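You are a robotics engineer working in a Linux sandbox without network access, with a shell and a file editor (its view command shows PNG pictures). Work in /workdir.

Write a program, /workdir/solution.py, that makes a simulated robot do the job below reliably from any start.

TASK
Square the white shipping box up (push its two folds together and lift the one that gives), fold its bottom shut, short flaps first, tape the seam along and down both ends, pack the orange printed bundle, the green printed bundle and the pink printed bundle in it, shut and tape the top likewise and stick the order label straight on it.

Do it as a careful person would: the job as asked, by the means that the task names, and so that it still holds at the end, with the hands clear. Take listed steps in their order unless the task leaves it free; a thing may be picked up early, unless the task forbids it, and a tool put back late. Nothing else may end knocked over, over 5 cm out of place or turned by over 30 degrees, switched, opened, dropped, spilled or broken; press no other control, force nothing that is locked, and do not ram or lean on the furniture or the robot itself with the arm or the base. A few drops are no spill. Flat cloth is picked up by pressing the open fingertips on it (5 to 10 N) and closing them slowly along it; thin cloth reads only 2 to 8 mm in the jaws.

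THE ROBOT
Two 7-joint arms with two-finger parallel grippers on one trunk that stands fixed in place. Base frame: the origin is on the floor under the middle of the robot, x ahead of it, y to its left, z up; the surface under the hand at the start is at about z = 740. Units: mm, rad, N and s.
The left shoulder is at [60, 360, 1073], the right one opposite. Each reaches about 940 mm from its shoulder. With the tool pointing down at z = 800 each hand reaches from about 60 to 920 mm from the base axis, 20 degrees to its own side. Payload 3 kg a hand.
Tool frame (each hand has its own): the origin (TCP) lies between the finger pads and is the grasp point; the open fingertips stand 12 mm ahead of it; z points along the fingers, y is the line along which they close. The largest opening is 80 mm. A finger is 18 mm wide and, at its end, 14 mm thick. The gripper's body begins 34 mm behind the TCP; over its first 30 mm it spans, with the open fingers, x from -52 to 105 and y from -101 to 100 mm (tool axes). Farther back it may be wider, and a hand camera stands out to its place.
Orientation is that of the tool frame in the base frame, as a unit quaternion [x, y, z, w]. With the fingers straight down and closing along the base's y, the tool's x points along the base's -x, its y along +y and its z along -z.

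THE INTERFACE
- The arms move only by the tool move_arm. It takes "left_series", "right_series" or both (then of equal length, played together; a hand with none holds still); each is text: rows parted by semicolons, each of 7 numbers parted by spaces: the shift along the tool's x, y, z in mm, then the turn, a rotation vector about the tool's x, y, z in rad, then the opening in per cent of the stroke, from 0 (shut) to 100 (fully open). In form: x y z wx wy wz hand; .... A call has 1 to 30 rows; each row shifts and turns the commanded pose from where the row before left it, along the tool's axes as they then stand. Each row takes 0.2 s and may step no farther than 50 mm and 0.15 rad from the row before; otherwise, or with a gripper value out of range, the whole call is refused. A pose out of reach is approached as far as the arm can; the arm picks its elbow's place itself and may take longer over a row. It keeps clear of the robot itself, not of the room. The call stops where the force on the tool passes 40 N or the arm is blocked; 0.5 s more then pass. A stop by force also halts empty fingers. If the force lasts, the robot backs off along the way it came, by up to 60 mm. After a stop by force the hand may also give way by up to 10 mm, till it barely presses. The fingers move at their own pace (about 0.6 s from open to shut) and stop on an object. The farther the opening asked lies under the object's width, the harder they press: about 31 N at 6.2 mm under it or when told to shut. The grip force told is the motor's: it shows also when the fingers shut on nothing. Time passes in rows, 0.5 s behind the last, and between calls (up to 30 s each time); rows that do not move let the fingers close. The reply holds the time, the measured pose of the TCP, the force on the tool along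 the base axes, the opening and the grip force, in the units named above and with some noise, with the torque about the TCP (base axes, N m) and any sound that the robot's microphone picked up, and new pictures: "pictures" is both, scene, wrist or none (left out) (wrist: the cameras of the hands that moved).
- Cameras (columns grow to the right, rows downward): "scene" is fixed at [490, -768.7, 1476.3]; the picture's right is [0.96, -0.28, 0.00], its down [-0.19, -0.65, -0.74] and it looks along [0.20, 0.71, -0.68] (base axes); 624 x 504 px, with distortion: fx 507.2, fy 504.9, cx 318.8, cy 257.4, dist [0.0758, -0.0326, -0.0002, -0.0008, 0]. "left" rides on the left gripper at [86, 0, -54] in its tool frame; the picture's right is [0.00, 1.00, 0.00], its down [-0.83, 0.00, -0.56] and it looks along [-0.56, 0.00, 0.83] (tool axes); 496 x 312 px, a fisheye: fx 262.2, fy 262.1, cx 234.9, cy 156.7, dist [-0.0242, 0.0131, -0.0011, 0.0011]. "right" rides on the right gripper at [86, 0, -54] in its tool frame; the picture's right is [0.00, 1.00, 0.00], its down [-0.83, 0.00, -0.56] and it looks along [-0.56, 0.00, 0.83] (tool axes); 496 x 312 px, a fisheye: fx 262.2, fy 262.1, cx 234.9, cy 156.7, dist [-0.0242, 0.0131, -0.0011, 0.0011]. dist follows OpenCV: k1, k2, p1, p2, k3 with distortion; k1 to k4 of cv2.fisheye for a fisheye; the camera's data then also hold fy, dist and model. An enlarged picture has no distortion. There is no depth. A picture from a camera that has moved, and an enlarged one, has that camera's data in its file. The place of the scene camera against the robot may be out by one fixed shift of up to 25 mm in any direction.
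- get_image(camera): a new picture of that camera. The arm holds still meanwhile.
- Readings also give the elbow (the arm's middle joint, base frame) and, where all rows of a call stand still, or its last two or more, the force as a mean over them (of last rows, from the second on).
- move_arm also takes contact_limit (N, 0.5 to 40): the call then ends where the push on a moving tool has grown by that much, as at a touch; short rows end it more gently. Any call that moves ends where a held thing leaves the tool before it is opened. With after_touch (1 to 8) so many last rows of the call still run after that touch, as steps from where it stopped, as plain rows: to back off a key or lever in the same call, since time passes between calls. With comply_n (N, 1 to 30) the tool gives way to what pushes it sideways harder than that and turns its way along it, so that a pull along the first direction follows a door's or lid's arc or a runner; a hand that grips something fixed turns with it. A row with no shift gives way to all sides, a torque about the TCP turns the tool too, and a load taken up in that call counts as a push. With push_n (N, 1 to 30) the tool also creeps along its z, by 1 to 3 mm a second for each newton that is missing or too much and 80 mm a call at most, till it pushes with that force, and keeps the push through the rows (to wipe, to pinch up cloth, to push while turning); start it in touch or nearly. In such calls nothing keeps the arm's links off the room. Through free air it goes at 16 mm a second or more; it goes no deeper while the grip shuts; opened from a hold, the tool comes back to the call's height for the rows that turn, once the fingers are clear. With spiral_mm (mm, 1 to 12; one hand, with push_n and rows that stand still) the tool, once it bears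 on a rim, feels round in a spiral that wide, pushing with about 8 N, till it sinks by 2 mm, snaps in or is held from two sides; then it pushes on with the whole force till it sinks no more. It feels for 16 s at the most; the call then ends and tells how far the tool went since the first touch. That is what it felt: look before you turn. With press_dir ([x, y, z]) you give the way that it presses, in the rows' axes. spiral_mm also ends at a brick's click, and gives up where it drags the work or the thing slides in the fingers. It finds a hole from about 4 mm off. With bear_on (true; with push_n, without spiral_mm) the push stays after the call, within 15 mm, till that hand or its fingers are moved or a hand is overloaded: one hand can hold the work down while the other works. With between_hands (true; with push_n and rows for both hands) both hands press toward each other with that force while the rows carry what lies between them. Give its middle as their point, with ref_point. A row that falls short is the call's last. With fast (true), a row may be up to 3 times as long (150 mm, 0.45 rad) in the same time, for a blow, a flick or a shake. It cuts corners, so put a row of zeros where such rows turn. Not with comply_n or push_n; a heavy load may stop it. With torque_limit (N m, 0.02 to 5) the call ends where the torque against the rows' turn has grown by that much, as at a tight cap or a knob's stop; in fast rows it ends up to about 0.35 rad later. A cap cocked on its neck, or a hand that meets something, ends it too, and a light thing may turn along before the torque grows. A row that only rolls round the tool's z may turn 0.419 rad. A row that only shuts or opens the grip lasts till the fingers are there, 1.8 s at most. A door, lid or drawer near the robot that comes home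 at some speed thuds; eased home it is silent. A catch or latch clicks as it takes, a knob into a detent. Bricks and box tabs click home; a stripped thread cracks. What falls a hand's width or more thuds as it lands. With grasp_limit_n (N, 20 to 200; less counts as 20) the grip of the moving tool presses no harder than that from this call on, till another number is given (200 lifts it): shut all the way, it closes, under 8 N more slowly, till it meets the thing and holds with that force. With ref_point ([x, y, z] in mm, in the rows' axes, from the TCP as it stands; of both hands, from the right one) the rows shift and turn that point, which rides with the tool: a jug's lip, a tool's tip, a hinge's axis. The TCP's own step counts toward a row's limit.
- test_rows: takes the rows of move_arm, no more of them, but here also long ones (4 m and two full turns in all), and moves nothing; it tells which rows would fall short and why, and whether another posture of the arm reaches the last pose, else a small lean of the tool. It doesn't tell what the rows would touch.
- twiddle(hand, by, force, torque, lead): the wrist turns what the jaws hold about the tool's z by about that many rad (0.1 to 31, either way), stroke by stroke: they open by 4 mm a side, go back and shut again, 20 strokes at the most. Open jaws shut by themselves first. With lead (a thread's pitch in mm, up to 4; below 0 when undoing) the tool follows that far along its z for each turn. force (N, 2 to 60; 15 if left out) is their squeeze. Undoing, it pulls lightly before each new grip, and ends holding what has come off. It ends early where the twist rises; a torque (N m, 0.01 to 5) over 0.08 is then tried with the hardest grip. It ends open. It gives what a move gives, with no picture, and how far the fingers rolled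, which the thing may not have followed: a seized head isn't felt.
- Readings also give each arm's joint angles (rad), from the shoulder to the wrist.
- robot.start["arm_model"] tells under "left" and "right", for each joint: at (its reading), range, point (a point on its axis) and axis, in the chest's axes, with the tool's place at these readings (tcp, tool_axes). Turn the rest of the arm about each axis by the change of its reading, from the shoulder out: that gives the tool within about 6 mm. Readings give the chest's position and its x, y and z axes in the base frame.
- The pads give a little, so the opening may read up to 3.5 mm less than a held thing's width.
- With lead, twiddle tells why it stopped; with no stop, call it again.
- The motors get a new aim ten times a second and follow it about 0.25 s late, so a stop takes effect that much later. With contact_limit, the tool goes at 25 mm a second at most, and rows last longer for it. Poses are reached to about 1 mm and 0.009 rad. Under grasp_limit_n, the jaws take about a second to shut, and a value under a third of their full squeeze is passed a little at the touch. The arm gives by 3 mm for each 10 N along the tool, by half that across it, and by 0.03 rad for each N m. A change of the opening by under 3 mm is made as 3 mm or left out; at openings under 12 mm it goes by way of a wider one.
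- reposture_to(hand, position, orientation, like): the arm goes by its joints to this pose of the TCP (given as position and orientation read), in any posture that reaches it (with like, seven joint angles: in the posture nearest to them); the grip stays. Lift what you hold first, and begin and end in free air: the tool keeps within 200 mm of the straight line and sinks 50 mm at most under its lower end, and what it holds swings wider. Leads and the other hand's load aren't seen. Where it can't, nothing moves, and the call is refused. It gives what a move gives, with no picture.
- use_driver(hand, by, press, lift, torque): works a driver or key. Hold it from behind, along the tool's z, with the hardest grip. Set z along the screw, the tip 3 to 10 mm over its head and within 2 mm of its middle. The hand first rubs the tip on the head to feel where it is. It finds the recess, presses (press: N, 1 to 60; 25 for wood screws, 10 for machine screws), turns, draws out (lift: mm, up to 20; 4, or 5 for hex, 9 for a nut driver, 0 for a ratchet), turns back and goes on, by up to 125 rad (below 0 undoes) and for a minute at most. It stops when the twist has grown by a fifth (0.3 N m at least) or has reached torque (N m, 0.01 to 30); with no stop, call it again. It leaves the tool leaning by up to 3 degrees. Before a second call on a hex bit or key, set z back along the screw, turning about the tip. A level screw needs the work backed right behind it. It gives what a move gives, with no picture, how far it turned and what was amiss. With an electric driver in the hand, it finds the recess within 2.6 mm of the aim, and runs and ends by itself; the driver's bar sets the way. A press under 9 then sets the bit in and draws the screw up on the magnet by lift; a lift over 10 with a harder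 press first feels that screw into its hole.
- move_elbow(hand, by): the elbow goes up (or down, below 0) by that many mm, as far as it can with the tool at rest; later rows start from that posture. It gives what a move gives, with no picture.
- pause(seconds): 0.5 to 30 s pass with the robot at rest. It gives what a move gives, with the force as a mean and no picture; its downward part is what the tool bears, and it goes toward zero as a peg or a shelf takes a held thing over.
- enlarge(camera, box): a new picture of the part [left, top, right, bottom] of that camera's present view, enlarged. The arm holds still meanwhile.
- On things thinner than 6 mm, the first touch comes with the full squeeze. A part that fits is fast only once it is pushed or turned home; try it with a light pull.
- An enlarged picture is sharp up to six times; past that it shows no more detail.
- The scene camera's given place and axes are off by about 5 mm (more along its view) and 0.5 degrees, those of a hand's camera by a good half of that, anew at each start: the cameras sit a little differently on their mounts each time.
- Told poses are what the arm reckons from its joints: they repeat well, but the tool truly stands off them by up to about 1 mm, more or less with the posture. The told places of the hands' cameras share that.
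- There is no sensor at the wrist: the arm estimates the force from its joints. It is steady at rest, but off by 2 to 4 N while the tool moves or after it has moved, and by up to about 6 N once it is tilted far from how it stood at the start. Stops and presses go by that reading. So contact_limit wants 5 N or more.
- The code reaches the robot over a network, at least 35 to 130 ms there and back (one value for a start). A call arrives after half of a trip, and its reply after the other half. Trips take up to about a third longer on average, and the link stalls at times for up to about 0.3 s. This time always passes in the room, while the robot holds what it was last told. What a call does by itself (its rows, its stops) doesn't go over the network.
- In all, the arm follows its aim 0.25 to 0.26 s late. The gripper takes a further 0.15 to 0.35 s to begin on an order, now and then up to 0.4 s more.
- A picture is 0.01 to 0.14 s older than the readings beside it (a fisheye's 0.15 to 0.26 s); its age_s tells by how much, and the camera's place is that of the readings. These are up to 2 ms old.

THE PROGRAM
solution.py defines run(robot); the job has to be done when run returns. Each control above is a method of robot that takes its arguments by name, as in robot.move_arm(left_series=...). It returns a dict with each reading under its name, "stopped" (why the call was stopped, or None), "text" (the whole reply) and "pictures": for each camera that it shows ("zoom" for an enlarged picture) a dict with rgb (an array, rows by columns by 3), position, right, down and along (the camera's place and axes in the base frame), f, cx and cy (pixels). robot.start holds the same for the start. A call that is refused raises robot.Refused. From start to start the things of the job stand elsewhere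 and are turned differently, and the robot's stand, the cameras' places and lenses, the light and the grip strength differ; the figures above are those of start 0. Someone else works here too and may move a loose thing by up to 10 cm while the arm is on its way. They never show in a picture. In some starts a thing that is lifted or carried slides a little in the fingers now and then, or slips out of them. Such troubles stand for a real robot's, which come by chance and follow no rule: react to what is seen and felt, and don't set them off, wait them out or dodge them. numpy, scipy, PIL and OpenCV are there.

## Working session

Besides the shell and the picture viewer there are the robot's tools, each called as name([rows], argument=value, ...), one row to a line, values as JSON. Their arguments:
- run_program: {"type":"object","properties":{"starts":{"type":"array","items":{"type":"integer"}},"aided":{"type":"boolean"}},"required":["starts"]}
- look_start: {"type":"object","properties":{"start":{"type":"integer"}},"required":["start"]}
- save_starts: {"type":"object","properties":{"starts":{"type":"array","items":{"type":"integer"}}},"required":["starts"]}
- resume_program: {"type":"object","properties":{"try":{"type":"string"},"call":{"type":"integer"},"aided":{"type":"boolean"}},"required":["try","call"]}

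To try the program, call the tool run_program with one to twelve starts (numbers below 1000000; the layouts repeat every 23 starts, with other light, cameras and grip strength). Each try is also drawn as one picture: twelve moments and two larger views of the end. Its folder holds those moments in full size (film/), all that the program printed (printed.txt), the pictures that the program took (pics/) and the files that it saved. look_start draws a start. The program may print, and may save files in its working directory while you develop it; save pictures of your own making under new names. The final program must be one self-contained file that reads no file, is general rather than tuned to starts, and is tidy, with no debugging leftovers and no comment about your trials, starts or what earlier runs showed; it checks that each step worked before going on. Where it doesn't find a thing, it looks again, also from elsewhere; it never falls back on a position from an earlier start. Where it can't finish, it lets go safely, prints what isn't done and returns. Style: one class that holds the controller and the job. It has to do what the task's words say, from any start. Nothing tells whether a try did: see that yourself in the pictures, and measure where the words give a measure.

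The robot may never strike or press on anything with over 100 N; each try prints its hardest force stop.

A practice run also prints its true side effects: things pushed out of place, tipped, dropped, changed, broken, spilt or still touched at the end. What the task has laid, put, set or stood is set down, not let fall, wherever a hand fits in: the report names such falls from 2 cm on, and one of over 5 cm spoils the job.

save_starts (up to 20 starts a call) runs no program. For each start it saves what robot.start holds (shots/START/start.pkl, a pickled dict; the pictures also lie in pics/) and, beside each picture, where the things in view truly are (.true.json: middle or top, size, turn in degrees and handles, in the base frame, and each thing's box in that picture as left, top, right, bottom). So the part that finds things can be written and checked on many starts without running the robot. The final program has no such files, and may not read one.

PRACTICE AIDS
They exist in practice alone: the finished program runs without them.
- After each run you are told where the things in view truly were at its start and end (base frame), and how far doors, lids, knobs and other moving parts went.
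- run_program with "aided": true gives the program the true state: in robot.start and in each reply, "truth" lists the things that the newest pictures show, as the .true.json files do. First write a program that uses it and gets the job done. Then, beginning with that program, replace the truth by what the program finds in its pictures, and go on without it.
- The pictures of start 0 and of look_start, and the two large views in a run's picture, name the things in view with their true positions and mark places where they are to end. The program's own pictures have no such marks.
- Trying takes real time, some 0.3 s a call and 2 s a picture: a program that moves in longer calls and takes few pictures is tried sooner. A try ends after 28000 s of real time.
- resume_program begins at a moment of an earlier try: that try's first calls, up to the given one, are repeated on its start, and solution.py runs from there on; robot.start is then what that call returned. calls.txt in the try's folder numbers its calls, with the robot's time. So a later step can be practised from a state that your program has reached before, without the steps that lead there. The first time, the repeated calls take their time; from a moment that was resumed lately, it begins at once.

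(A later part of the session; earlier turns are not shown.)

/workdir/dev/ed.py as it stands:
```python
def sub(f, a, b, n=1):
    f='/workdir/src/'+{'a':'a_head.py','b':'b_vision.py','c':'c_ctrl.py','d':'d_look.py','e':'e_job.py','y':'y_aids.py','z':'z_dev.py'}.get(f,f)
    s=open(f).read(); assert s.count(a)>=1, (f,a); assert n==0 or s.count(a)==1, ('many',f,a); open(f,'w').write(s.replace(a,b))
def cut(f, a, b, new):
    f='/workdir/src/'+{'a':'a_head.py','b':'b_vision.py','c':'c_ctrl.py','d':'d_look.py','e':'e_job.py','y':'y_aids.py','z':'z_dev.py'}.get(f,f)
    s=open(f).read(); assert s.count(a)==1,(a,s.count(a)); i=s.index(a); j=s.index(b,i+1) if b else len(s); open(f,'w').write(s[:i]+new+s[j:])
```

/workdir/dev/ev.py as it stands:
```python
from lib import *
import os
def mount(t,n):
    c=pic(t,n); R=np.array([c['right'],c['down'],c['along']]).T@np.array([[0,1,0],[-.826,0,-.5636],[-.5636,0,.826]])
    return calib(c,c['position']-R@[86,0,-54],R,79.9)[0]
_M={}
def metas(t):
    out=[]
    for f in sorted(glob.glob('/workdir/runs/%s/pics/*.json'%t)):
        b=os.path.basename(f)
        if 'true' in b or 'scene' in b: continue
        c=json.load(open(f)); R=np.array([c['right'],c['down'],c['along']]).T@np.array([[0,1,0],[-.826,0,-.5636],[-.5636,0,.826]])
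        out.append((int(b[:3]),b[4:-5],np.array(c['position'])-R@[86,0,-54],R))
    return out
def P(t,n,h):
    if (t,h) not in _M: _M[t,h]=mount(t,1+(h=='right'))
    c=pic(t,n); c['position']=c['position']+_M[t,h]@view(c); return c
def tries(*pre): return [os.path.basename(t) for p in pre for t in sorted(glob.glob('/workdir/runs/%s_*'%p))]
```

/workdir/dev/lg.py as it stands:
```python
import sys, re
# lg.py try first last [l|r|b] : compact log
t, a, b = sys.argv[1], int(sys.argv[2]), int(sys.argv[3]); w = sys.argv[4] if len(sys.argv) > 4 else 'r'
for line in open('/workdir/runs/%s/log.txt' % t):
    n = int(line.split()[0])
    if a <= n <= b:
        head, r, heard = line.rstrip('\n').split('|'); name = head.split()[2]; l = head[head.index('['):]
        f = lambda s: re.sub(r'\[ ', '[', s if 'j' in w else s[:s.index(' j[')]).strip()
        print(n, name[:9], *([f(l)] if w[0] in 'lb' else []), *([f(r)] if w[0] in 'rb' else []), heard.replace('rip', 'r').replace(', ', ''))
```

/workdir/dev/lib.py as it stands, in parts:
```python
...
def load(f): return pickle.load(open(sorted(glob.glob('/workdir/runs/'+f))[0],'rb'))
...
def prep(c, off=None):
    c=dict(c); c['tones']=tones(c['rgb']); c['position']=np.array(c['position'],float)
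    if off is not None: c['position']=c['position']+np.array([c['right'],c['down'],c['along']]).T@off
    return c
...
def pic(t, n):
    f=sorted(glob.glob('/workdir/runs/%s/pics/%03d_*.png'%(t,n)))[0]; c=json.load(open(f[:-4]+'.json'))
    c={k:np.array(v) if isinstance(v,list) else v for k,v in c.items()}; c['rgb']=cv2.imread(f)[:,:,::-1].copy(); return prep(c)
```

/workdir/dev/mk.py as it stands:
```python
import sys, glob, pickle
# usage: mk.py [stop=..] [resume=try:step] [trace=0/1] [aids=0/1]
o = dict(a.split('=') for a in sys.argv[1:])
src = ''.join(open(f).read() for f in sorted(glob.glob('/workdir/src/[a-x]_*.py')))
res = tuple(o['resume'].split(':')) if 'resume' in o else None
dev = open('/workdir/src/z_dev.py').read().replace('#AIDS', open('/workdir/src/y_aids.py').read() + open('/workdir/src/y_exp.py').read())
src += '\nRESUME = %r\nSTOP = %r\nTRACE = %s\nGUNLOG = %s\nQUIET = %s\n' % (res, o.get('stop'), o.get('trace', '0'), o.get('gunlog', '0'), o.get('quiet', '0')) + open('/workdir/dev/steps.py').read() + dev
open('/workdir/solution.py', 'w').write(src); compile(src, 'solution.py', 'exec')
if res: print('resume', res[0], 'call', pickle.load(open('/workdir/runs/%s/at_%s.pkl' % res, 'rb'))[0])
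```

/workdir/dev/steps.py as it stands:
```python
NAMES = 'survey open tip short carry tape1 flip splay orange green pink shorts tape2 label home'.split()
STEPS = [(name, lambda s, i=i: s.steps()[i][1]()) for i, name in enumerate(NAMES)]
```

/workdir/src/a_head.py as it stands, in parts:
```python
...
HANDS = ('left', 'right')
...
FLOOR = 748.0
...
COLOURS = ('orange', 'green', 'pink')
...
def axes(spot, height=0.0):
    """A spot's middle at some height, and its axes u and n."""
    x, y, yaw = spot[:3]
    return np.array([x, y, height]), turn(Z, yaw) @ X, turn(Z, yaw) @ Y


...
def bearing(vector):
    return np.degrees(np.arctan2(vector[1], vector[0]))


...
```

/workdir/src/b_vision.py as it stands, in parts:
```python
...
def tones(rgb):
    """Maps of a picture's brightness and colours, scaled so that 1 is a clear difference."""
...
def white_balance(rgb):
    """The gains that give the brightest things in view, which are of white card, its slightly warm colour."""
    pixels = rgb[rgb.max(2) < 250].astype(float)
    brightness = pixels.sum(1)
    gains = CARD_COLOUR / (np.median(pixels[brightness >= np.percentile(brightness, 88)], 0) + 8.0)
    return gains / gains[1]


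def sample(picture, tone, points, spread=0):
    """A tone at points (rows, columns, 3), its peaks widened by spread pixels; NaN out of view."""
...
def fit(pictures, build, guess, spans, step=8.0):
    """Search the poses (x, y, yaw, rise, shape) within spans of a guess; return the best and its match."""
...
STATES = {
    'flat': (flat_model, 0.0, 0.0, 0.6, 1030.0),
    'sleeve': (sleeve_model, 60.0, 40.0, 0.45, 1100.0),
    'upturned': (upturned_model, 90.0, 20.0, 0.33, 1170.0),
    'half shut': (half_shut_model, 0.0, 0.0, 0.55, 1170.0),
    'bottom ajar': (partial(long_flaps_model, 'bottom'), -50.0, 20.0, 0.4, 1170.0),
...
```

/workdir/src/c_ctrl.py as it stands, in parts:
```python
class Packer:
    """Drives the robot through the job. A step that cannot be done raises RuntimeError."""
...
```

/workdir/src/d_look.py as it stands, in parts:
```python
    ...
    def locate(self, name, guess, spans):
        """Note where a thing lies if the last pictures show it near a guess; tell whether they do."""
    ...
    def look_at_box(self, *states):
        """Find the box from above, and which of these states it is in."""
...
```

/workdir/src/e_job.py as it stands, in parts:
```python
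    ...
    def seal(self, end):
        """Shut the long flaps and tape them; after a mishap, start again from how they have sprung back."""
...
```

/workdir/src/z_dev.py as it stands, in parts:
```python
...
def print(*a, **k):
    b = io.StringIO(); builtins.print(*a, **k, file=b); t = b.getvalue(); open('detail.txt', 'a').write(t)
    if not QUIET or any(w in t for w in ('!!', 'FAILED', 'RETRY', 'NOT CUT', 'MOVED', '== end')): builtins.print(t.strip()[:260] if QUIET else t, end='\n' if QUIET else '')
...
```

resume_program(try="114_start72", call=141, aided=true)

```text
start 72: the program ran to its end; ended at 865 s after 186 calls; force stops 0; side effects: none; picture: runs/116_start72/film.png
truly, at the start (base frame, mm): orange printed bundle middle [853.0, -87.0, 754.0], turned -90.0 degrees; white shipping box inside top [633.0, 48.0, 823.0], turned -89.0 degrees; green printed bundle middle [749.0, 271.0, 754.0], turned -165.0 degrees; pink printed bundle middle [842.0, 438.0, 754.0], turned -11.0 degrees; order label middle [691.0, -555.0, 815.0], turned -67.0 degrees; white shipping box back bottom flap middle [589.0, -112.0, 751.0], turned to 0.0 degrees (shut 90.0, open 0.0); white shipping box back wall middle [675.0, -111.0, 751.0], turned to 178.0 degrees (shut 90.0, open 0.0); white shipping box back top flap middle [762.0, -110.0, 751.0], turned to 0.0 degrees (shut 90.0, open 0.0); white shipping box left bottom flap middle [589.0, 103.0, 748.0], turned to 0.0 degrees (shut 90.0, open 0.0); white shipping box front bottom flap middle [586.0, 48.0, 742.0], turned to 0.0 degrees (shut 90.0, open 0.0); red tape gun middle [742.0, -357.0, 769.0], turned -1.0 degrees; white shipping box left wall middle [672.0, 104.0, 748.0], turned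 to 2.0 degrees (shut 90.0, open 0.0); white shipping box left top flap middle [754.0, 105.0, 748.0], turned to 0.0 degrees (shut 90.0, open 0.0); white shipping box front top flap middle [759.0, 50.0, 742.0], turned to 0.0 degrees (shut 90.0, open 0.0)
truly, at the end (base frame, mm): white shipping box middle [640.0, -42.0, 787.0], turned 171.0 degrees; orange printed bundle middle [853.0, -87.0, 754.0], turned -90.0 degrees; white shipping box inside top [653.0, 39.0, 748.0], turned 171.0 degrees; green printed bundle middle [749.0, 271.0, 754.0], turned -165.0 degrees; pink printed bundle middle [842.0, 438.0, 754.0], turned -11.0 degrees; order label middle [691.0, -555.0, 815.0], turned -67.0 degrees; white shipping box front top flap middle [641.0, -41.0, 874.0], turned to 0.6 degrees (shut 90.0, open 0.0); white shipping box back top flap middle [664.0, 119.0, 874.0], turned to 1.3 degrees (shut 90.0, open 0.0); white shipping box right top flap middle [517.0, 61.0, 870.0], turned to -0.0 degrees (shut 90.0, open 0.0); white shipping box left top flap middle [787.0, 18.0, 870.0], turned to 0.0 degrees (shut 90.0, open 0.0); white shipping box back wall middle [664.0, 120.0, 787.0], turned to 90.8 degrees (shut 90.0, open 0.0); white shipping box right wall middle [517.0, 61.0, 787.0], turned to 89.2 degrees (shut 90.0, open 0.0); white shipping box left wall middle [787.0, 18.0, 787.0], turned to 89.2 degrees (shut 90.0, open 0.0); white shipping box front bottom flap middle [647.0, -1.0, 742.0], turned to 90.3 degrees (shut 90.0, open 0.0); white shipping box back bottom flap middle [658.0, 80.0, 742.0], turned to 90.3 degrees (shut 90.0, open 0.0); white shipping box right bottom flap middle [557.0, 55.0, 746.0], turned to 90.0 degrees (shut 90.0, open 0.0)
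truly, parts that move: white shipping box back bottom flap turns from 90 (shut) to 0 (open) degrees: 0 at the start, 0 to 90.4 on the way, 90.3 at the end; white shipping box back wall turns from 90 (shut) to 0 (open) degrees: 178 at the start, 90.6 to 178 on the way, 90.8 at the end; white shipping box back top flap turns from 90 (shut) to 0 (open) degrees: 0 at the start, -0.1 to 1.5 on the way, 1.3 at the end; white shipping box left bottom flap turns from 90 (shut) to 0 (open) degrees: 0 at the start, 0 to 92.3 on the way, 90 at the end; white shipping box front bottom flap turns from 90 (shut) to 0 (open) degrees: 0 at the start, 0 to 90.4 on the way, 90.3 at the end; white shipping box left wall turns from 90 (shut) to 0 (open) degrees: 2 at the start, 2 to 89.4 on the way, 89.2 at the end; white shipping box left top flap turns from 90 (shut) to 0 (open) degrees: 0 at the start, 0 to 0 on the way, 0 at the end; white shipping box front top flap turns from 90 (shut) to 0 (open) degrees: 0 at the start, 0 to 1.5 on the way, 0.6 at the end
== tape1 141
   bottom ajar v1 0.19 0.80 0.67 [652.2  39.5 -11. ] d[1 1 1] c-53  
 held flaps 0.75 [ 0.  -2.2  0.3];   gun v3 1.00 e[-2  0  0] MOVED [-33.6   1.6  -0.1]
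 below 0.79 [-3.5  0.7 -0.3]; far -8 0.00 0.83 rrr; crept -0.88 8.00; rr; rrrrrr; 
  RETRY bottom probe;   bottom shut v5 0.88 0.64 [643.   40.2 -10.1] d[-9  3  1] c914  
 held flaps 0.74 [ 1.8 -3.5  0.3];   gun v7 1.00 [ 642. -351.   -2.] 
 below 0.79 [-1.5 -0.2 -0.1];   gun in hand #229 t645 [-1  1  4 -1  0 -1] g29 [-0.23, 0.06, -0.16] [-0.4  2.  -4. ] [ 775  -83 1149]
 far -8 0.00 0.91 rrr; crept -0.37 6.80; rr; rrrrrr; near 7 7.51 -42.69 rr; cut at 38;  !! call 265 stopped in row 5 (right hand): the held thing left the tool; the commanded pose is now the measured one []
   gun v10 1.00 e[-2  0  0] MOVED [-26.6 -52.8   8.4]
 back [-26.6 -52.8   8.4];   gun v11 1.00 e[-3  0  0] 
   gun v12 1.00 e[-3  0  1] 
   gun v13 1.00 e[-2  0  1] 
 below 0.79 [-1.8  0.  -0.4];   gun v15 1.00 e[-4  0  1] 
 back [-2.6  0.   0.7];   bottom shut v16 0.84 [650.3  38.8  -9.2] d[6 2 1] c914  
 tape 0.94;== flip 308
   upright v17 0.81 0.34 [650.3  38.2  -8.7] d[0 0 1] c0  
== splay 327
```

```bash
cd /workdir && python3 - <<'E'
import pickle,cv2,numpy as np,glob
ims=[]
for f,h in (('v05','right'),('v07','right'),('v16','right')):
    d=pickle.load(open(glob.glob('/workdir/runs/116_start72/%s*.pkl'%f)[0],'rb')); ims.append(d['pictures'][h]['rgb'][:,:,::-1])
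cv2.imwrite('/workdir/pics/m.png',np.hstack(ims))
E
```

```text
(no output)
```

View /workdir/pics/m.png

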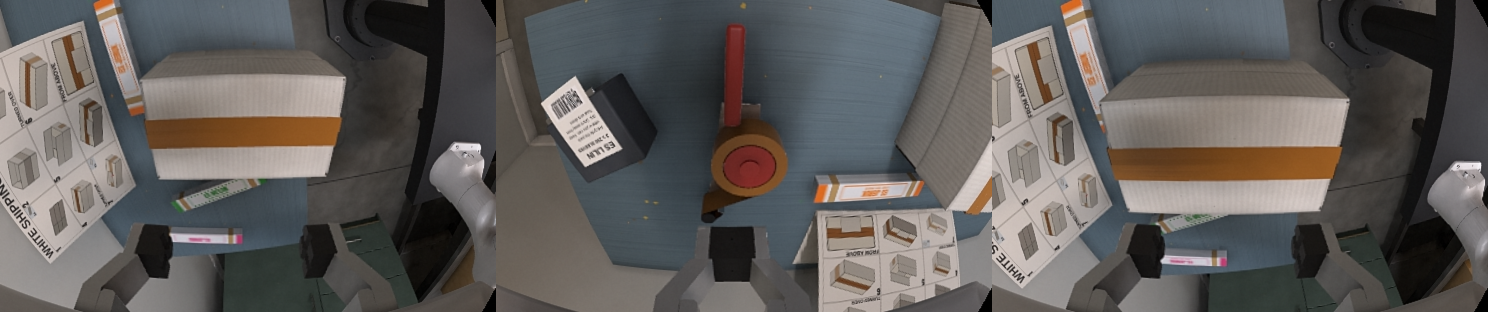

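```bash
cd /workdir/dev && cat > tmp_a.py <<'E'
from ev import *
class Fake: start=dict(left_position=[0,0,0],right_position=[0,0,0],left_orientation=[0,1,0,0],right_orientation=[0,1,0,0])
p=Packer(Fake); p.pictures=[P('114_start63',315,'left')]
t0=time.time(); print(p.locate('pink',np.array([839.,389,-16]),(136,136,90)),p.things,time.time()-t0)
along, aside = np.r_[-132:-98, 98:132], np.r_[-84:84]
for t in tries('114','108'):
    ms=metas(t); G={h:white_balance(pic(t,[n for n,hh,_,_ in ms if hh==h][1])['rgb']) for h in HANDS}; row=[]
    for a,b in zip(ms,ms[1:]):
        if a[1]=='left' and b[0]==a[0]+1 and abs(a[2][2]-1090)<2.5 and a[0]>150:
            Ps=[P(t,a[0],'left'),P(t,b[0],'right')]
            for c,h in zip(Ps,HANDS): c['tones']=tones(c['rgb']*G[h])
            mid=(a[2]+b[2])/2; yaw=bearing(a[2]-b[2])-90
            g,q=fit(Ps,STATES['spread'][0],[*mid[:2],yaw,0,78],[20,20,6,0,12],10.)
            if q<.55: continue
            centre,u,n=axes(g,FLOOR+35.); pts = centre + along[:, None, None] * u + aside[:, None] * n
            row.append('/'.join(str(max(int(np.sum(sample(c,k,pts)>0.6)) for c in Ps)) for k in COLOURS))
    print(t[-2:],*row)
E
python3 tmp_a.py; cat > ../src/y_exp.py <<'E'
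def probe(s):
    def once():
        del s.fetch_gun
        raise RuntimeError('probe')
    s.fetch_gun = once
    s.seal('top')
STEPS[NAMES.index('tape2')] = ('tape2', probe)
E
cd ..; cp runs/106_start46/at_top.pkl runs/106_start46/at_tape2.pkl; python3 dev/mk.py resume=106_start46:tape2 stop=label
```

```text
True {'pink': array([788.45, 234.6 , -91.79])} 0.6433370113372803
63 0/0/0 1388/0/0 1386/0/0 1445/1249/0 1443/1260/0 1398/1213/0 1428/1246/0 1411/1236/0
64 0/0/0 1380/0/0 1453/1235/0 1431/1257/1354 106/0/77
65 0/0/0 1420/0/0 1428/1242/0 1426/1205/1395 79/0/0
66 0/0/0 1475/0/0 1493/0/0 1432/0/0 1353/0/1383 233/0/95 244/0/91 214/0/83 237/0/87
67 1375/0/0 1434/1356/0 1399/1244/1358 0/0/0
68 0/0/0 1409/0/0 1427/0/0 1449/1222/0 1451/1209/1328 110/0/0
69 1460/0/0 1461/1086/0 1481/425/1680 149/0/0
70 1413/0/0 1449/1340/0 1416/1324/1446 140/0/0
71 0/0/0 1409/0/0 1345/1304/1520 130/0/59
72
53 0/0/0 1423/0/0 1450/1311/0 1407/1315/1508 121/0/0
54 0/0/0 1354/0/0 1400/1210/0 1418/1204/1412 99/0/0
55
56
57 0/0/0 1417/0/0 1388/0/0 1436/1373/0 1432/1382/0 1405/1406/1436 68/0/0
58 0/0/0 1376/0/0 1421/1283/0 1402/1252/1568 49/0/0
59 0/0/0 1396/0/0 1368/1190/0 1405/1226/1521 7/0/0
60 0/0/0 1392/0/0 1390/1114/0 1458/285/1672 209/0/0
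61
62 1374/0/0 1467/1314/0 1431/1327/1563 58/0/0
resume 106_start46 call 279
```

```bash
cd /workdir/dev && python3 -c "
from ed import *
sub('d','> 0.6) > 250}','> 0.6) > 450}')" && cd .. && python3 dev/mk.py resume=106_start46:tape2 stop=label
```

```text
resume 106_start46 call 279
```

resume_program(try="106_start46", call=279, aided=true)

```text
start 46: the program ran to its end; ended at 1099 s after 101 calls; force stops 1, the hardest at 40 N; side effects: none; picture: runs/117_start46/film.png
truly, at the start (base frame, mm): white shipping box middle [703.0, 70.0, 742.0], turned -90.0 degrees; orange printed bundle middle [728.0, 265.0, 754.0], turned 1.0 degrees; white shipping box inside top [663.0, 70.0, 823.0], turned -90.0 degrees; green printed bundle middle [734.0, 340.0, 754.0], turned -1.0 degrees; pink printed bundle middle [692.0, 502.0, 754.0], turned 147.0 degrees; order label middle [773.0, -465.0, 815.0], turned -90.0 degrees; red tape gun middle [742.0, -326.0, 769.0], turned 2.0 degrees; white shipping box back bottom flap middle [617.0, -90.0, 751.0], turned to 0.0 degrees (shut 90.0, open 0.0); white shipping box back wall middle [703.0, -90.0, 751.0], turned to 178.0 degrees (shut 90.0, open 0.0); white shipping box back top flap middle [789.0, -90.0, 751.0], turned to 0.0 degrees (shut 90.0, open 0.0); label feeder middle [799.0, -465.0, 777.0], turned -90.0 degrees; white shipping box left bottom flap middle [621.0, 125.0, 748.0], turned to 0.0 degrees (shut 90.0, open 0.0); white shipping box front bottom flap middle [617.0, 70.0, 742.0], turned to 0.0 degrees (shut 90.0, open 0.0)
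truly, at the end (base frame, mm): white shipping box middle [640.0, -103.0, 787.0], turned 167.0 degrees; order label middle [773.0, -465.0, 815.0], turned -90.0 degrees; white shipping box front top flap middle [650.0, -63.0, 833.0], turned to 90.2 degrees (shut 90.0, open 0.0); white shipping box back top flap middle [669.0, 17.0, 833.0], turned to 90.3 degrees (shut 90.0, open 0.0); white shipping box right top flap middle [566.0, -2.0, 829.0], turned to 90.0 degrees (shut 90.0, open 0.0); white shipping box left top flap middle [753.0, -45.0, 829.0], turned to 90.0 degrees (shut 90.0, open 0.0); white shipping box back wall middle [678.0, 56.0, 787.0], turned to 89.8 degrees (shut 90.0, open 0.0); white shipping box right wall middle [526.0, 8.0, 787.0], turned to 90.2 degrees (shut 90.0, open 0.0); white shipping box left wall middle [793.0, -54.0, 787.0], turned to 90.2 degrees (shut 90.0, open 0.0); red tape gun middle [720.0, -292.0, 769.0], turned 2.0 degrees; box leaflet middle [1042.0, -10.0, 873.0], turned -90.0 degrees
truly, parts that move: white shipping box back bottom flap turns from 90 (shut) to 0 (open) degrees: 0 at the start, 0 to 90.4 on the way, 90 at the end; white shipping box back wall turns from 90 (shut) to 0 (open) degrees: 178 at the start, 45 to 178 on the way, 89.8 at the end; white shipping box back top flap turns from 90 (shut) to 0 (open) degrees: 0 at the start, -144.3 to 90.3 on the way, 90.3 at the end; white shipping box left bottom flap turns from 90 (shut) to 0 (open) degrees: 0 at the start, 0 to 151.4 on the way, 89.7 at the end; white shipping box front bottom flap turns from 90 (shut) to 0 (open) degrees: 0 at the start, 0 to 90.4 on the way, 90 at the end; white shipping box left wall turns from 90 (shut) to 0 (open) degrees: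 2 at the start, 2 to 135 on the way, 90.2 at the end; white shipping box left top flap turns from 90 (shut) to 0 (open) degrees: 0 at the start, 0 to 128.2 on the way, 90 at the end; white shipping box front top flap turns from 90 (shut) to 0 (open) degrees: 0 at the start, -154.7 to 90.3 on the way, 90.2 at the end
== tape2 279
 held flaps 0.87 [ 2.  -1.2  0.7]; 
  RETRY top probe;   top ajar v30 0.41 0.30 0.48 [657.2 -23.2 -12.9] d[0 0 1] c-31  
 held flaps 0.87 [ 0.2  0.3 -0.6];   gun v32 1.00 [ 624. -312.    2.] 
 below 0.75 [ 1.7  0.3 -0. ];   gun in hand #335 t987 [ 0  1  2  0 -1  0] g22 [0.02, 0.01, -0.3] [ 0.   3.1 -2.9] [ 777 -150 1149]
 far -8 -4.25 0.70 rrr; crept 1.61 7.30; rr; rrrrrr; near 5 5.09 -43.66 rr; cut at 38;   gun v34 1.00 e[-3 -1  0] 
 back [ 0.  -1.   0.2];   top shut v35 0.97 [658.6 -22.4 -13.4] d[1 0 0] c834  
 tape 0.97;== label 380
```

```bash
cd /workdir && grep -h '!!' runs/106_start*/detail.txt | grep -v 'left the' | cut -c1-200; cd dev; cat > tmp_a.py <<'E'
from ev import *
d=load('117_start46/v30*'); Ps=[prep(c) for c in d['pictures'].values()]
print([(t['name'][19:],t['now']) for t in d['truth'].values() if 'top flap' in t['name']])
print(fit(Ps,STATES['top ajar'][0],[*d['box'],0,-35],[110,110,16,0,25],10.))
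E
python3 tmp_a.py
```

```text
  !! thud at 230
  !! call 175 stopped in row 14 (right hand): the force on the tool passed its limit at 40 N (the readings are from after the stop); the commanded pose is now the measured one []
  !! thud at 210
  !! thud at 338
[('front top flap', 28.6), ('back top flap', 32.6), ('right top flap', 85.1), ('left top flap', 85.6)]
(array([657.15, -23.2 , -12.87,   0.  , -30.62]), np.float64(0.48344096015481386))
```

```bash
cd /workdir && grep -n '^== ' runs/106_start46/detail.txt | tr '\n' ' '; python3 dev/lg.py 106_start46 171 177 b; cd dev; python3 -c "
from ed import *
sub('b',\"'top'), -50.0, 20.0, 0.4,\",\"'top'), -35.0, 25.0, 0.35,\")
sub('e',\"self.look_at_box(*{self.state, end + ' ajar', end + ' shut'})\",\"self.look_at_box(self.state, end + ' ajar', end + ' shut')\")"; : > ../src/y_exp.py
```

```text
1:== survey 0 4:== open 11 8:== tip 47 10:== short 66 12:== carry 74 14:== long 87 25:== splay 184 27:== orange 192 34:== green 216 41:== pink 241 48:== shorts 266 52:== top 279 64:== home 409 65:== end 412 {'left': (0.81, 'j4', 412), 'right': (0.81, 'j4', 412)} 171 turn_over [680 67 848] f[4.8 10.2 -2.7] w60 [636 -126 848] f[-4. -9.9 0. ] w60  
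172 turn_over [681 67 930] f[4.9 11.6 -2.6] w60 [637 -125 929] f[-4.3 -11.3 -1.2] w60  
173 turn_over [680 66 932] f[1.7 11.1 -2.6] w60 [638 -126 932] f[0.3 -10.9 -1.8] w60  
174 turn_over [680 68 934] f[2.9 11.6 -1.4] w60 [638 -126 933] f[0.5 -12.1 1.4] w60  
175 turn_over [680 67 813] f[2.9 0.7 -2.7] w60 [637 -126 812] f[-0.4 0.4 0.5] w60  
176 unclamp [680 67 805] f[2.9 -0.2 -0.8] w60 [637 -127 807] f[0.3 0.5 0.2] w60  
177 unclamp [680 107 804] f[1.9 -0.2 -2.1] w60 [636 -166 807] f[-0.2 3.3 0.2] w60  
```

```bash
cd /workdir && python3 dev/mk.py quiet=1
```

```text
(no output)
```

run_program(starts=[73,74,75,76,77,78,79,80,81,82,83,84], aided=true)

```text
start 73: the program ran to its end; ended at 1105 s after 424 calls; force stops 0; side effects: none; picture: runs/118_start73/film.png
truly, at the start (base frame, mm): white shipping box middle [670.0, 129.0, 742.0], turned -94.0 degrees; orange printed bundle middle [731.0, 357.0, 754.0], turned -2.0 degrees; white shipping box inside top [631.0, 132.0, 823.0], turned -94.0 degrees; green printed bundle middle [729.0, 480.0, 754.0], turned 0.0 degrees; pink printed bundle middle [709.0, 568.0, 754.0], turned -179.0 degrees; order label middle [833.0, -398.0, 815.0], turned -78.0 degrees; white shipping box back wall middle [658.0, -30.0, 751.0], turned to 178.0 degrees (shut 90.0, open 0.0); white shipping box back top flap middle [744.0, -37.0, 751.0], turned to 0.0 degrees (shut 90.0, open 0.0); red tape gun middle [803.0, -233.0, 769.0], turned -3.0 degrees; white shipping box back bottom flap middle [572.0, -23.0, 751.0], turned to 0.0 degrees (shut 90.0, open 0.0); white shipping box left bottom flap middle [592.0, 191.0, 748.0], turned to 0.0 degrees (shut 90.0, open 0.0); white shipping box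 front bottom flap middle [584.0, 136.0, 742.0], turned to 0.0 degrees (shut 90.0, open 0.0); label feeder middle [858.0, -392.0, 777.0], turned -78.0 degrees; white shipping box front top flap middle [756.0, 123.0, 742.0], turned to 0.0 degrees (shut 90.0, open 0.0); white shipping box left wall middle [674.0, 184.0, 748.0], turned to 2.0 degrees (shut 90.0, open 0.0); white shipping box left top flap middle [757.0, 178.0, 748.0], turned to 0.0 degrees (shut 90.0, open 0.0)
truly, at the end (base frame, mm): white shipping box middle [642.0, -90.0, 787.0], turned 171.0 degrees; order label middle [650.0, -45.0, 835.0], turned -98.0 degrees; white shipping box front top flap middle [648.0, -50.0, 833.0], turned to 90.2 degrees (shut 90.0, open 0.0); white shipping box right top flap middle [558.0, 6.0, 829.0], turned to 89.9 degrees (shut 90.0, open 0.0); white shipping box back top flap middle [657.0, 32.0, 833.0], turned to 90.2 degrees (shut 90.0, open 0.0); white shipping box back wall middle [663.0, 72.0, 787.0], turned to 91.1 degrees (shut 90.0, open 0.0); white shipping box right wall middle [517.0, 12.0, 787.0], turned to 88.9 degrees (shut 90.0, open 0.0)
truly, parts that move: white shipping box back wall turns from 90 (shut) to 0 (open) degrees: 178 at the start, 45 to 178 on the way, 91.1 at the end; white shipping box back top flap turns from 90 (shut) to 0 (open) degrees: 0 at the start, -146.4 to 90.3 on the way, 90.2 at the end; white shipping box back bottom flap turns from 90 (shut) to 0 (open) degrees: 0 at the start, -0.1 to 90.4 on the way, 90 at the end; white shipping box left bottom flap turns from 90 (shut) to 0 (open) degrees: 0 at the start, 0 to 151.1 on the way, 89.7 at the end; white shipping box front bottom flap turns from 90 (shut) to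 0 (open) degrees: 0 at the start, -0.3 to 90.4 on the way, 90 at the end; white shipping box front top flap turns from 90 (shut) to 0 (open) degrees: 0 at the start, -148.3 to 90.3 on the way, 90.2 at the end; white shipping box left wall turns from 90 (shut) to 0 (open) degrees: 2 at the start, 2 to 135 on the way, 88.9 at the end; white shipping box left top flap turns from 90 (shut) to 0 (open) degrees: 0 at the start, 0 to 125.7 on the way, 89.9 at the end
!! call 195 stopped in row 5 (left hand): the held thing left the tool; the commanded pose is now the measured one []
RETRY lay_in stopped in row 5 (left hand): the held thing left the tool; the commanded pose is now the measured one;
== end 424 {'left': (0.81, 'j4', 424), 'right': (0.81, 'j4', 424)}

start 74: the program ran to its end; ended at 1090 s after 417 calls; force stops 0; side effects: none; picture: runs/118_start74/film.png
truly, at the start (base frame, mm): white shipping box middle [680.0, 23.0, 742.0], turned -74.0 degrees; orange printed bundle middle [897.0, 216.0, 754.0], turned 180.0 degrees; white shipping box inside top [642.0, 12.0, 823.0], turned -74.0 degrees; green printed bundle middle [805.0, 300.0, 754.0], turned 4.0 degrees; pink printed bundle middle [834.0, 398.0, 754.0], turned 165.0 degrees; order label middle [875.0, -541.0, 815.0], turned -110.0 degrees; white shipping box back bottom flap middle [641.0, -154.0, 751.0], turned to 0.0 degrees (shut 90.0, open 0.0); white shipping box right bottom flap middle [660.0, -206.0, 745.0], turned to -0.0 degrees (shut 90.0, open 0.0); white shipping box left wall middle [664.0, 76.0, 748.0], turned to 2.0 degrees (shut 90.0, open 0.0); white shipping box left bottom flap middle [585.0, 54.0, 748.0], turned to 0.0 degrees (shut 90.0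, open 0.0); white shipping box front bottom flap middle [597.0, 0.0, 742.0], turned to 0.0 degrees (shut 90.0, open 0.0); white shipping box back wall middle [724.0, -130.0, 751.0], turned to 178.0 degrees (shut 90.0, open 0.0); white shipping box left top flap middle [744.0, 99.0, 748.0], turned to 0.0 degrees (shut 90.0, open 0.0); white shipping box right wall middle [739.0, -183.0, 745.0], turned to 2.0 degrees (shut 90.0, open 0.0); white shipping box front top flap middle [763.0, 47.0, 742.0], turned to 0.0 degrees (shut 90.0, open 0.0)
truly, at the end (base frame, mm): white shipping box middle [665.0, -142.0, 787.0], turned 164.0 degrees; order label middle [679.0, -99.0, 835.0], turned -104.0 degrees; white shipping box front top flap middle [676.0, -103.0, 833.0], turned to 90.2 degrees (shut 90.0, open 0.0); white shipping box right top flap middle [593.0, -37.0, 829.0], turned to 89.9 degrees (shut 90.0, open 0.0); white shipping box right wall middle [554.0, -26.0, 787.0], turned to 89.1 degrees (shut 90.0, open 0.0); white shipping box back top flap middle [696.0, -23.0, 833.0], turned to 90.1 degrees (shut 90.0, open 0.0); white shipping box left top flap middle [778.0, -89.0, 829.0], turned to 89.9 degrees (shut 90.0, open 0.0)
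truly, parts that move: white shipping box back bottom flap turns from 90 (shut) to 0 (open) degrees: 0 at the start, -0.6 to 90.4 on the way, 90 at the end; white shipping box right bottom flap turns from 90 (shut) to 0 (open) degrees: -0 at the start, -0 to 151.7 on the way, 89.7 at the end; white shipping box left wall turns from 90 (shut) to 0 (open) degrees: 2 at the start, 2 to 135 on the way, 89.1 at the end; white shipping box left bottom flap turns from 90 (shut) to 0 (open) degrees: 0 at the start, 0 to 152.1 on the way, 89.8 at the end; white shipping box front bottom flap turns from 90 (shut) to 0 (open) degrees: 0 at the start, -0.1 to 90.4 on the way, 90 at the end; white shipping box back wall turns from 90 (shut) to 0 (open) degrees: 178 at the start, 45 to 178 on the way, 90.9 at the end; white shipping box left top flap turns from 90 (shut) to 0 (open) degrees: 0 at the start, 0 to 125.3 on the way, 89.9 at the end; white shipping box right wall turns from 90 (shut) to 0 (open) degrees: 2 at the start, 2 to 135 on the way, 89.1 at the end
!! call 409 None ['right hand out of reach, approached as far as the arm can: row 5 (row 5: the arm would meet the other arm; short by 41.0 mm and 0.0 rad)']
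== end 417 {'left': (0.8, 'j4', 416), 'right': (0.81, 'j4', 417)}

start 75: the program ran to its end; ended at 1178 s after 445 calls; force stops 0; side effects: none; picture: runs/118_start75/film.png
truly, at the start (base frame, mm): white shipping box middle [753.0, 70.0, 742.0], turned -90.0 degrees; orange printed bundle middle [778.0, 265.0, 754.0], turned 1.0 degrees; white shipping box inside top [713.0, 70.0, 823.0], turned -90.0 degrees; green printed bundle middle [784.0, 340.0, 754.0], turned -1.0 degrees; pink printed bundle middle [742.0, 463.0, 754.0], turned -19.0 degrees; order label middle [823.0, -465.0, 815.0], turned -90.0 degrees; white shipping box back bottom flap middle [667.0, -90.0, 751.0], turned to 0.0 degrees (shut 90.0, open 0.0); white shipping box right bottom flap middle [671.0, -145.0, 745.0], turned to -0.0 degrees (shut 90.0, open 0.0); white shipping box back wall middle [753.0, -90.0, 751.0], turned to 178.0 degrees (shut 90.0, open 0.0); white shipping box front bottom flap middle [667.0, 70.0, 742.0], turned to 0.0 degrees (shut 90.0, open 0.0); white shipping box back top flap middle [839.0, -90.0, 751.0], turned to 0.0 degrees (shut 90.0, open 0.0); white shipping box left bottom flap middle [671.0, 125.0, 748.0], turned to 0.0 degrees (shut 90.0, open 0.0); red tape gun middle [792.0, -326.0, 769.0], turned 2.0 degrees; white shipping box left wall middle [753.0, 125.0, 748.0], turned to 2.0 degrees (shut 90.0, open 0.0); white shipping box front top flap middle [839.0, 70.0, 742.0], turned to 0.0 degrees (shut 90.0, open 0.0); white shipping box left top flap middle [835.0, 125.0, 748.0], turned to 0.0 degrees (shut 90.0, open 0.0)
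truly, at the end (base frame, mm): white shipping box middle [659.0, -108.0, 787.0], turned 163.0 degrees; order label middle [669.0, -67.0, 835.0], turned -106.0 degrees; white shipping box front top flap middle [670.0, -69.0, 833.0], turned to 90.2 degrees (shut 90.0, open 0.0); white shipping box right top flap middle [589.0, -2.0, 829.0], turned to 89.9 degrees (shut 90.0, open 0.0); white shipping box back top flap middle [692.0, 10.0, 833.0], turned to 90.2 degrees (shut 90.0, open 0.0); white shipping box right wall middle [550.0, 10.0, 787.0], turned to 89.3 degrees (shut 90.0, open 0.0)
truly, parts that move: white shipping box back bottom flap turns from 90 (shut) to 0 (open) degrees: 0 at the start, 0 to 90.4 on the way, 90 at the end; white shipping box right bottom flap turns from 90 (shut) to 0 (open) degrees: -0 at the start, -0 to 151.8 on the way, 89.7 at the end; white shipping box back wall turns from 90 (shut) to 0 (open) degrees: 178 at the start, 45 to 178 on the way, 90.7 at the end; white shipping box front bottom flap turns from 90 (shut) to 0 (open) degrees: 0 at the start, 0 to 90.4 on the way, 90 at the end; white shipping box back top flap turns from 90 (shut) to 0 (open) degrees: 0 at the start, -145.6 to 90.3 on the way, 90.2 at the end; white shipping box left bottom flap turns from 90 (shut) to 0 (open) degrees: 0 at the start, 0 to 151 on the way, 89.7 at the end; white shipping box left wall turns from 90 (shut) to 0 (open) degrees: 2 at the start, 2 to 135 on the way, 89.3 at the end; white shipping box front top flap turns from 90 (shut) to 0 (open) degrees: 0 at the start, -148.9 to 90.3 on the way, 90.2 at the end
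!! call 221 stopped in row 1 (left hand): the held thing left the tool; the commanded pose is now the measured one []
RETRY lay_in stopped in row 1 (left hand): the held thing left the tool; the commanded pose is now the measured one;
RETRY lay_in stopped in row 22 (left hand): the force on the tool changed by as much as was asked; the commanded pose now lies on the row's line, as far along as the tool got;
green v27 0.97 e[1 0 0] MOVED [-35. -53.   0.]
== end 445 {'left': (0.81, 'j4', 445), 'right': (0.81, 'j4', 445)}

start 76: the program ran to its end; ended at 1067 s after 399 calls; force stops 0; side effects: none; picture: runs/118_start76/film.png
truly, at the start (base frame, mm): white shipping box middle [666.0, 113.0, 742.0], turned -86.0 degrees; orange printed bundle middle [733.0, 300.0, 754.0], turned -4.0 degrees; white shipping box inside top [627.0, 111.0, 823.0], turned -86.0 degrees; green printed bundle middle [843.0, 400.0, 754.0], turned 2.0 degrees; pink printed bundle middle [779.0, 493.0, 754.0], turned -15.0 degrees; order label middle [897.0, -426.0, 815.0], turned -92.0 degrees; white shipping box right bottom flap middle [597.0, -107.0, 745.0], turned to -0.0 degrees (shut 90.0, open 0.0); white shipping box back bottom flap middle [590.0, -52.0, 751.0], turned to 0.0 degrees (shut 90.0, open 0.0); white shipping box right wall middle [680.0, -102.0, 745.0], turned to 2.0 degrees (shut 90.0, open 0.0); white shipping box back wall middle [676.0, -47.0, 751.0], turned to 178.0 degrees (shut 90.0, open 0.0); white shipping box right top flap middle [762.0, -97.0, 745.0], turned to -0.0 degrees (shut 90.0, open 0.0); white shipping box back top flap middle [762.0, -41.0, 751.0], turned to 0.0 degrees (shut 90.0, open 0.0); red tape gun middle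 [800.0, -247.0, 769.0], turned 11.0 degrees; white shipping box front bottom flap middle [580.0, 108.0, 742.0], turned to 0.0 degrees (shut 90.0, open 0.0); white shipping box left bottom flap middle [581.0, 163.0, 748.0], turned to 0.0 degrees (shut 90.0, open 0.0); white shipping box front top flap middle [752.0, 118.0, 742.0], turned to 0.0 degrees (shut 90.0, open 0.0)
truly, at the end (base frame, mm): white shipping box middle [662.0, -84.0, 787.0], turned 164.0 degrees; order label middle [671.0, -42.0, 835.0], turned -105.0 degrees; white shipping box right top flap middle [590.0, 21.0, 829.0], turned to 89.9 degrees (shut 90.0, open 0.0); white shipping box front top flap middle [673.0, -45.0, 833.0], turned to 90.2 degrees (shut 90.0, open 0.0); white shipping box back top flap middle [693.0, 35.0, 833.0], turned to 90.2 degrees (shut 90.0, open 0.0); white shipping box right wall middle [551.0, 32.0, 787.0], turned to 89.1 degrees (shut 90.0, open 0.0); white shipping box back wall middle [704.0, 74.0, 787.0], turned to 90.9 degrees (shut 90.0, open 0.0)
truly, parts that move: white shipping box right bottom flap turns from 90 (shut) to 0 (open) degrees: -0 at the start, -0 to 153.5 on the way, 89.7 at the end; white shipping box back bottom flap turns from 90 (shut) to 0 (open) degrees: 0 at the start, -0.7 to 90.4 on the way, 90 at the end; white shipping box right wall turns from 90 (shut) to 0 (open) degrees: 2 at the start, 2 to 135 on the way, 89.1 at the end; white shipping box back wall turns from 90 (shut) to 0 (open) degrees: 178 at the start, 45 to 178 on the way, 90.9 at the end; white shipping box right top flap turns from 90 (shut) to 0 (open) degrees: -0 at the start, -0 to 127.2 on the way, 89.9 at the end; white shipping box back top flap turns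 from 90 (shut) to 0 (open) degrees: 0 at the start, -144.7 to 90.3 on the way, 90.2 at the end; white shipping box front bottom flap turns from 90 (shut) to 0 (open) degrees: 0 at the start, 0 to 90.4 on the way, 90 at the end; white shipping box left bottom flap turns from 90 (shut) to 0 (open) degrees: 0 at the start, 0 to 151.6 on the way, 89.7 at the end
== end 399 {'left': (0.8, 'j4', 398), 'right': (0.8, 'j4', 399)}

start 77: the program ran to its end; ended at 1082 s after 401 calls; force stops 0; side effects: none; picture: runs/118_start77/film.png
truly, at the start (base frame, mm): white shipping box middle [703.0, 70.0, 742.0], turned -90.0 degrees; orange printed bundle middle [714.0, 252.0, 754.0], turned -3.0 degrees; white shipping box inside top [663.0, 70.0, 823.0], turned -90.0 degrees; green printed bundle middle [603.0, 434.0, 754.0], turned 99.0 degrees; pink printed bundle middle [801.0, 433.0, 754.0], turned -82.0 degrees; order label middle [695.0, -482.0, 815.0], turned -95.0 degrees; white shipping box right bottom flap middle [621.0, -145.0, 745.0], turned to -0.0 degrees (shut 90.0, open 0.0); white shipping box back bottom flap middle [617.0, -90.0, 751.0], turned to 0.0 degrees (shut 90.0, open 0.0); white shipping box back wall middle [703.0, -90.0, 751.0], turned to 178.0 degrees (shut 90.0, open 0.0); red tape gun middle [732.0, -285.0, 769.0], turned 0.0 degrees; white shipping box back top flap middle [789.0, -90.0, 751.0], turned to 0.0 degrees (shut 90.0, open 0.0); white shipping box front bottom flap middle [617.0, 70.0, 742.0], turned to 0.0 degrees (shut 90.0, open 0.0); white shipping box left bottom flap middle [621.0, 125.0, 748.0], turned to 0.0 degrees (shut 90.0, open 0.0); white shipping box left wall middle [703.0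, 125.0, 748.0], turned to 2.0 degrees (shut 90.0, open 0.0); label feeder middle [721.0, -484.0, 777.0], turned -95.0 degrees; white shipping box left top flap middle [785.0, 125.0, 748.0], turned to 0.0 degrees (shut 90.0, open 0.0)
truly, at the end (base frame, mm): white shipping box middle [637.0, -100.0, 787.0], turned 170.0 degrees; order label middle [646.0, -57.0, 835.0], turned -101.0 degrees; white shipping box front top flap middle [644.0, -60.0, 833.0], turned to 90.2 degrees (shut 90.0, open 0.0); white shipping box right top flap middle [557.0, -2.0, 829.0], turned to 89.9 degrees (shut 90.0, open 0.0); white shipping box back top flap middle [658.0, 21.0, 833.0], turned to 90.2 degrees (shut 90.0, open 0.0); red tape gun middle [729.0, -282.0, 769.0], turned 1.0 degrees; white shipping box back wall middle [665.0, 61.0, 787.0], turned to 90.6 degrees (shut 90.0, open 0.0); label feeder middle [721.0, -484.0, 777.0], turned -95.0 degrees
truly, parts that move: white shipping box right bottom flap turns from 90 (shut) to 0 (open) degrees: -0 at the start, -0 to 152.4 on the way, 89.7 at the end; white shipping box back bottom flap turns from 90 (shut) to 0 (open) degrees: 0 at the start, 0 to 90.4 on the way, 90 at the end; white shipping box back wall turns from 90 (shut) to 0 (open) degrees: 178 at the start, 45 to 178 on the way, 90.6 at the end; white shipping box back top flap turns from 90 (shut) to 0 (open) degrees: 0 at the start, -146.1 to 90.3 on the way, 90.2 at the end; white shipping box front bottom flap turns from 90 (shut) to 0 (open) degrees: 0 at the start, 0 to 90.5 on the way, 90 at the end; white shipping box left bottom flap turns from 90 (shut) to 0 (open) degrees: 0 at the start, 0 to 154.3 on the way, 89.8 at the end; white shipping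 box left wall turns from 90 (shut) to 0 (open) degrees: 2 at the start, 2 to 135 on the way, 89.4 at the end; white shipping box left top flap turns from 90 (shut) to 0 (open) degrees: 0 at the start, 0 to 125 on the way, 89.9 at the end
== end 401 {'left': (0.81, 'j4', 401), 'right': (0.81, 'j4', 401)}

start 78: the program ran to its end; ended at 1079 s after 413 calls; force stops 0; side effects: none; picture: runs/118_start78/film.png
truly, at the start (base frame, mm): white shipping box middle [703.0, 70.0, 742.0], turned -90.0 degrees; orange printed bundle middle [728.0, 265.0, 754.0], turned 1.0 degrees; white shipping box inside top [663.0, 70.0, 823.0], turned -90.0 degrees; green printed bundle middle [734.0, 340.0, 754.0], turned -1.0 degrees; pink printed bundle middle [740.0, 415.0, 754.0], turned 0.0 degrees; order label middle [773.0, -465.0, 815.0], turned -90.0 degrees; white shipping box back wall middle [703.0, -90.0, 751.0], turned to 178.0 degrees (shut 90.0, open 0.0); white shipping box right wall middle [703.0, -145.0, 745.0], turned to 2.0 degrees (shut 90.0, open 0.0); white shipping box right bottom flap middle [621.0, -145.0, 745.0], turned to -0.0 degrees (shut 90.0, open 0.0); white shipping box back bottom flap middle [617.0, -90.0, 751.0], turned to 0.0 degrees (shut 90.0, open 0.0); white shipping box right top flap middle [785.0, -145.0, 745.0], turned to -0.0 degrees (shut 90.0, open 0.0); white shipping box back top flap middle [789.0, -90.0, 751.0], turned to 0.0 degrees (shut 90.0, open 0.0); red tape gun middle [742.0, -326.0, 769.0], turned 2.0 degrees; white shipping box front bottom flap middle [617.0, 70.0, 742.0], turned to 0.0 degrees (shut 90.0, open 0.0); white shipping box front top flap middle [789.0, 70.0, 742.0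], turned to 0.0 degrees (shut 90.0, open 0.0); white shipping box left wall middle [703.0, 125.0, 748.0], turned to 2.0 degrees (shut 90.0, open 0.0)
truly, at the end (base frame, mm): white shipping box middle [592.0, -105.0, 787.0], turned 162.0 degrees; order label middle [599.0, -59.0, 835.0], turned -108.0 degrees; white shipping box front top flap middle [604.0, -66.0, 833.0], turned to 90.2 degrees (shut 90.0, open 0.0); white shipping box right top flap middle [526.0, 3.0, 829.0], turned to 89.9 degrees (shut 90.0, open 0.0); white shipping box back top flap middle [629.0, 12.0, 833.0], turned to 90.2 degrees (shut 90.0, open 0.0); red tape gun middle [723.0, -298.0, 769.0], turned 3.0 degrees; white shipping box left top flap middle [708.0, -57.0, 829.0], turned to 89.9 degrees (shut 90.0, open 0.0); white shipping box back wall middle [642.0, 51.0, 787.0], turned to 90.4 degrees (shut 90.0, open 0.0); white shipping box right wall middle [487.0, 16.0, 787.0], turned to 89.6 degrees (shut 90.0, open 0.0)
truly, parts that move: white shipping box back wall turns from 90 (shut) to 0 (open) degrees: 178 at the start, 45 to 178 on the way, 90.4 at the end; white shipping box right wall turns from 90 (shut) to 0 (open) degrees: 2 at the start, 2 to 135 on the way, 89.6 at the end; white shipping box right bottom flap turns from 90 (shut) to 0 (open) degrees: -0 at the start, -0 to 152.9 on the way, 89.7 at the end; white shipping box back bottom flap turns from 90 (shut) to 0 (open) degrees: 0 at the start, -0.1 to 90.5 on the way, 90 at the end; white shipping box right top flap turns from 90 (shut) to 0 (open) degrees: -0 at the start, -5.2 to 129.2 on the way, 89.9 at the end; white shipping box back top flap turns from 90 (shut) to 0 (open) degrees: 0 at the start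, -147.1 to 90.3 on the way, 90.2 at the end; white shipping box front bottom flap turns from 90 (shut) to 0 (open) degrees: 0 at the start, 0 to 90.5 on the way, 90 at the end; white shipping box front top flap turns from 90 (shut) to 0 (open) degrees: 0 at the start, -149.7 to 90.3 on the way, 90.2 at the end
== end 413 {'left': (0.8, 'j4', 412), 'right': (0.81, 'j4', 413)}

start 79: the program ran to its end; ended at 1145 s after 433 calls; force stops 0; side effects: none; picture: runs/118_start79/film.png
truly, at the start (base frame, mm): white shipping box middle [728.0, 143.0, 742.0], turned -99.0 degrees; orange printed bundle middle [744.0, 346.0, 754.0], turned -174.0 degrees; white shipping box inside top [689.0, 150.0, 823.0], turned -99.0 degrees; green printed bundle middle [785.0, 444.0, 754.0], turned -1.0 degrees; pink printed bundle middle [719.0, 562.0, 754.0], turned 160.0 degrees; order label middle [756.0, -412.0, 815.0], turned -81.0 degrees; white shipping box back bottom flap middle [617.0, -1.0, 751.0], turned to 0.0 degrees (shut 90.0, open 0.0); white shipping box back wall middle [702.0, -15.0, 751.0], turned to 178.0 degrees (shut 90.0, open 0.0); white shipping box back top flap middle [787.0, -28.0, 751.0], turned to 0.0 degrees (shut 90.0, open 0.0); white shipping box left bottom flap middle [655.0, 211.0, 748.0], turned to 0.0 degrees (shut 90.0, open 0.0); red tape gun middle [779.0, -245.0, 769.0], turned 5.0 degrees; white shipping box front bottom flap middle [642.0, 157.0, 742.0], turned to 0.0 degrees (shut 90.0, open 0.0); white shipping box left wall middle [737.0, 198.0, 748.0], turned to 2.0 degrees (shut 90.0, open 0.0)
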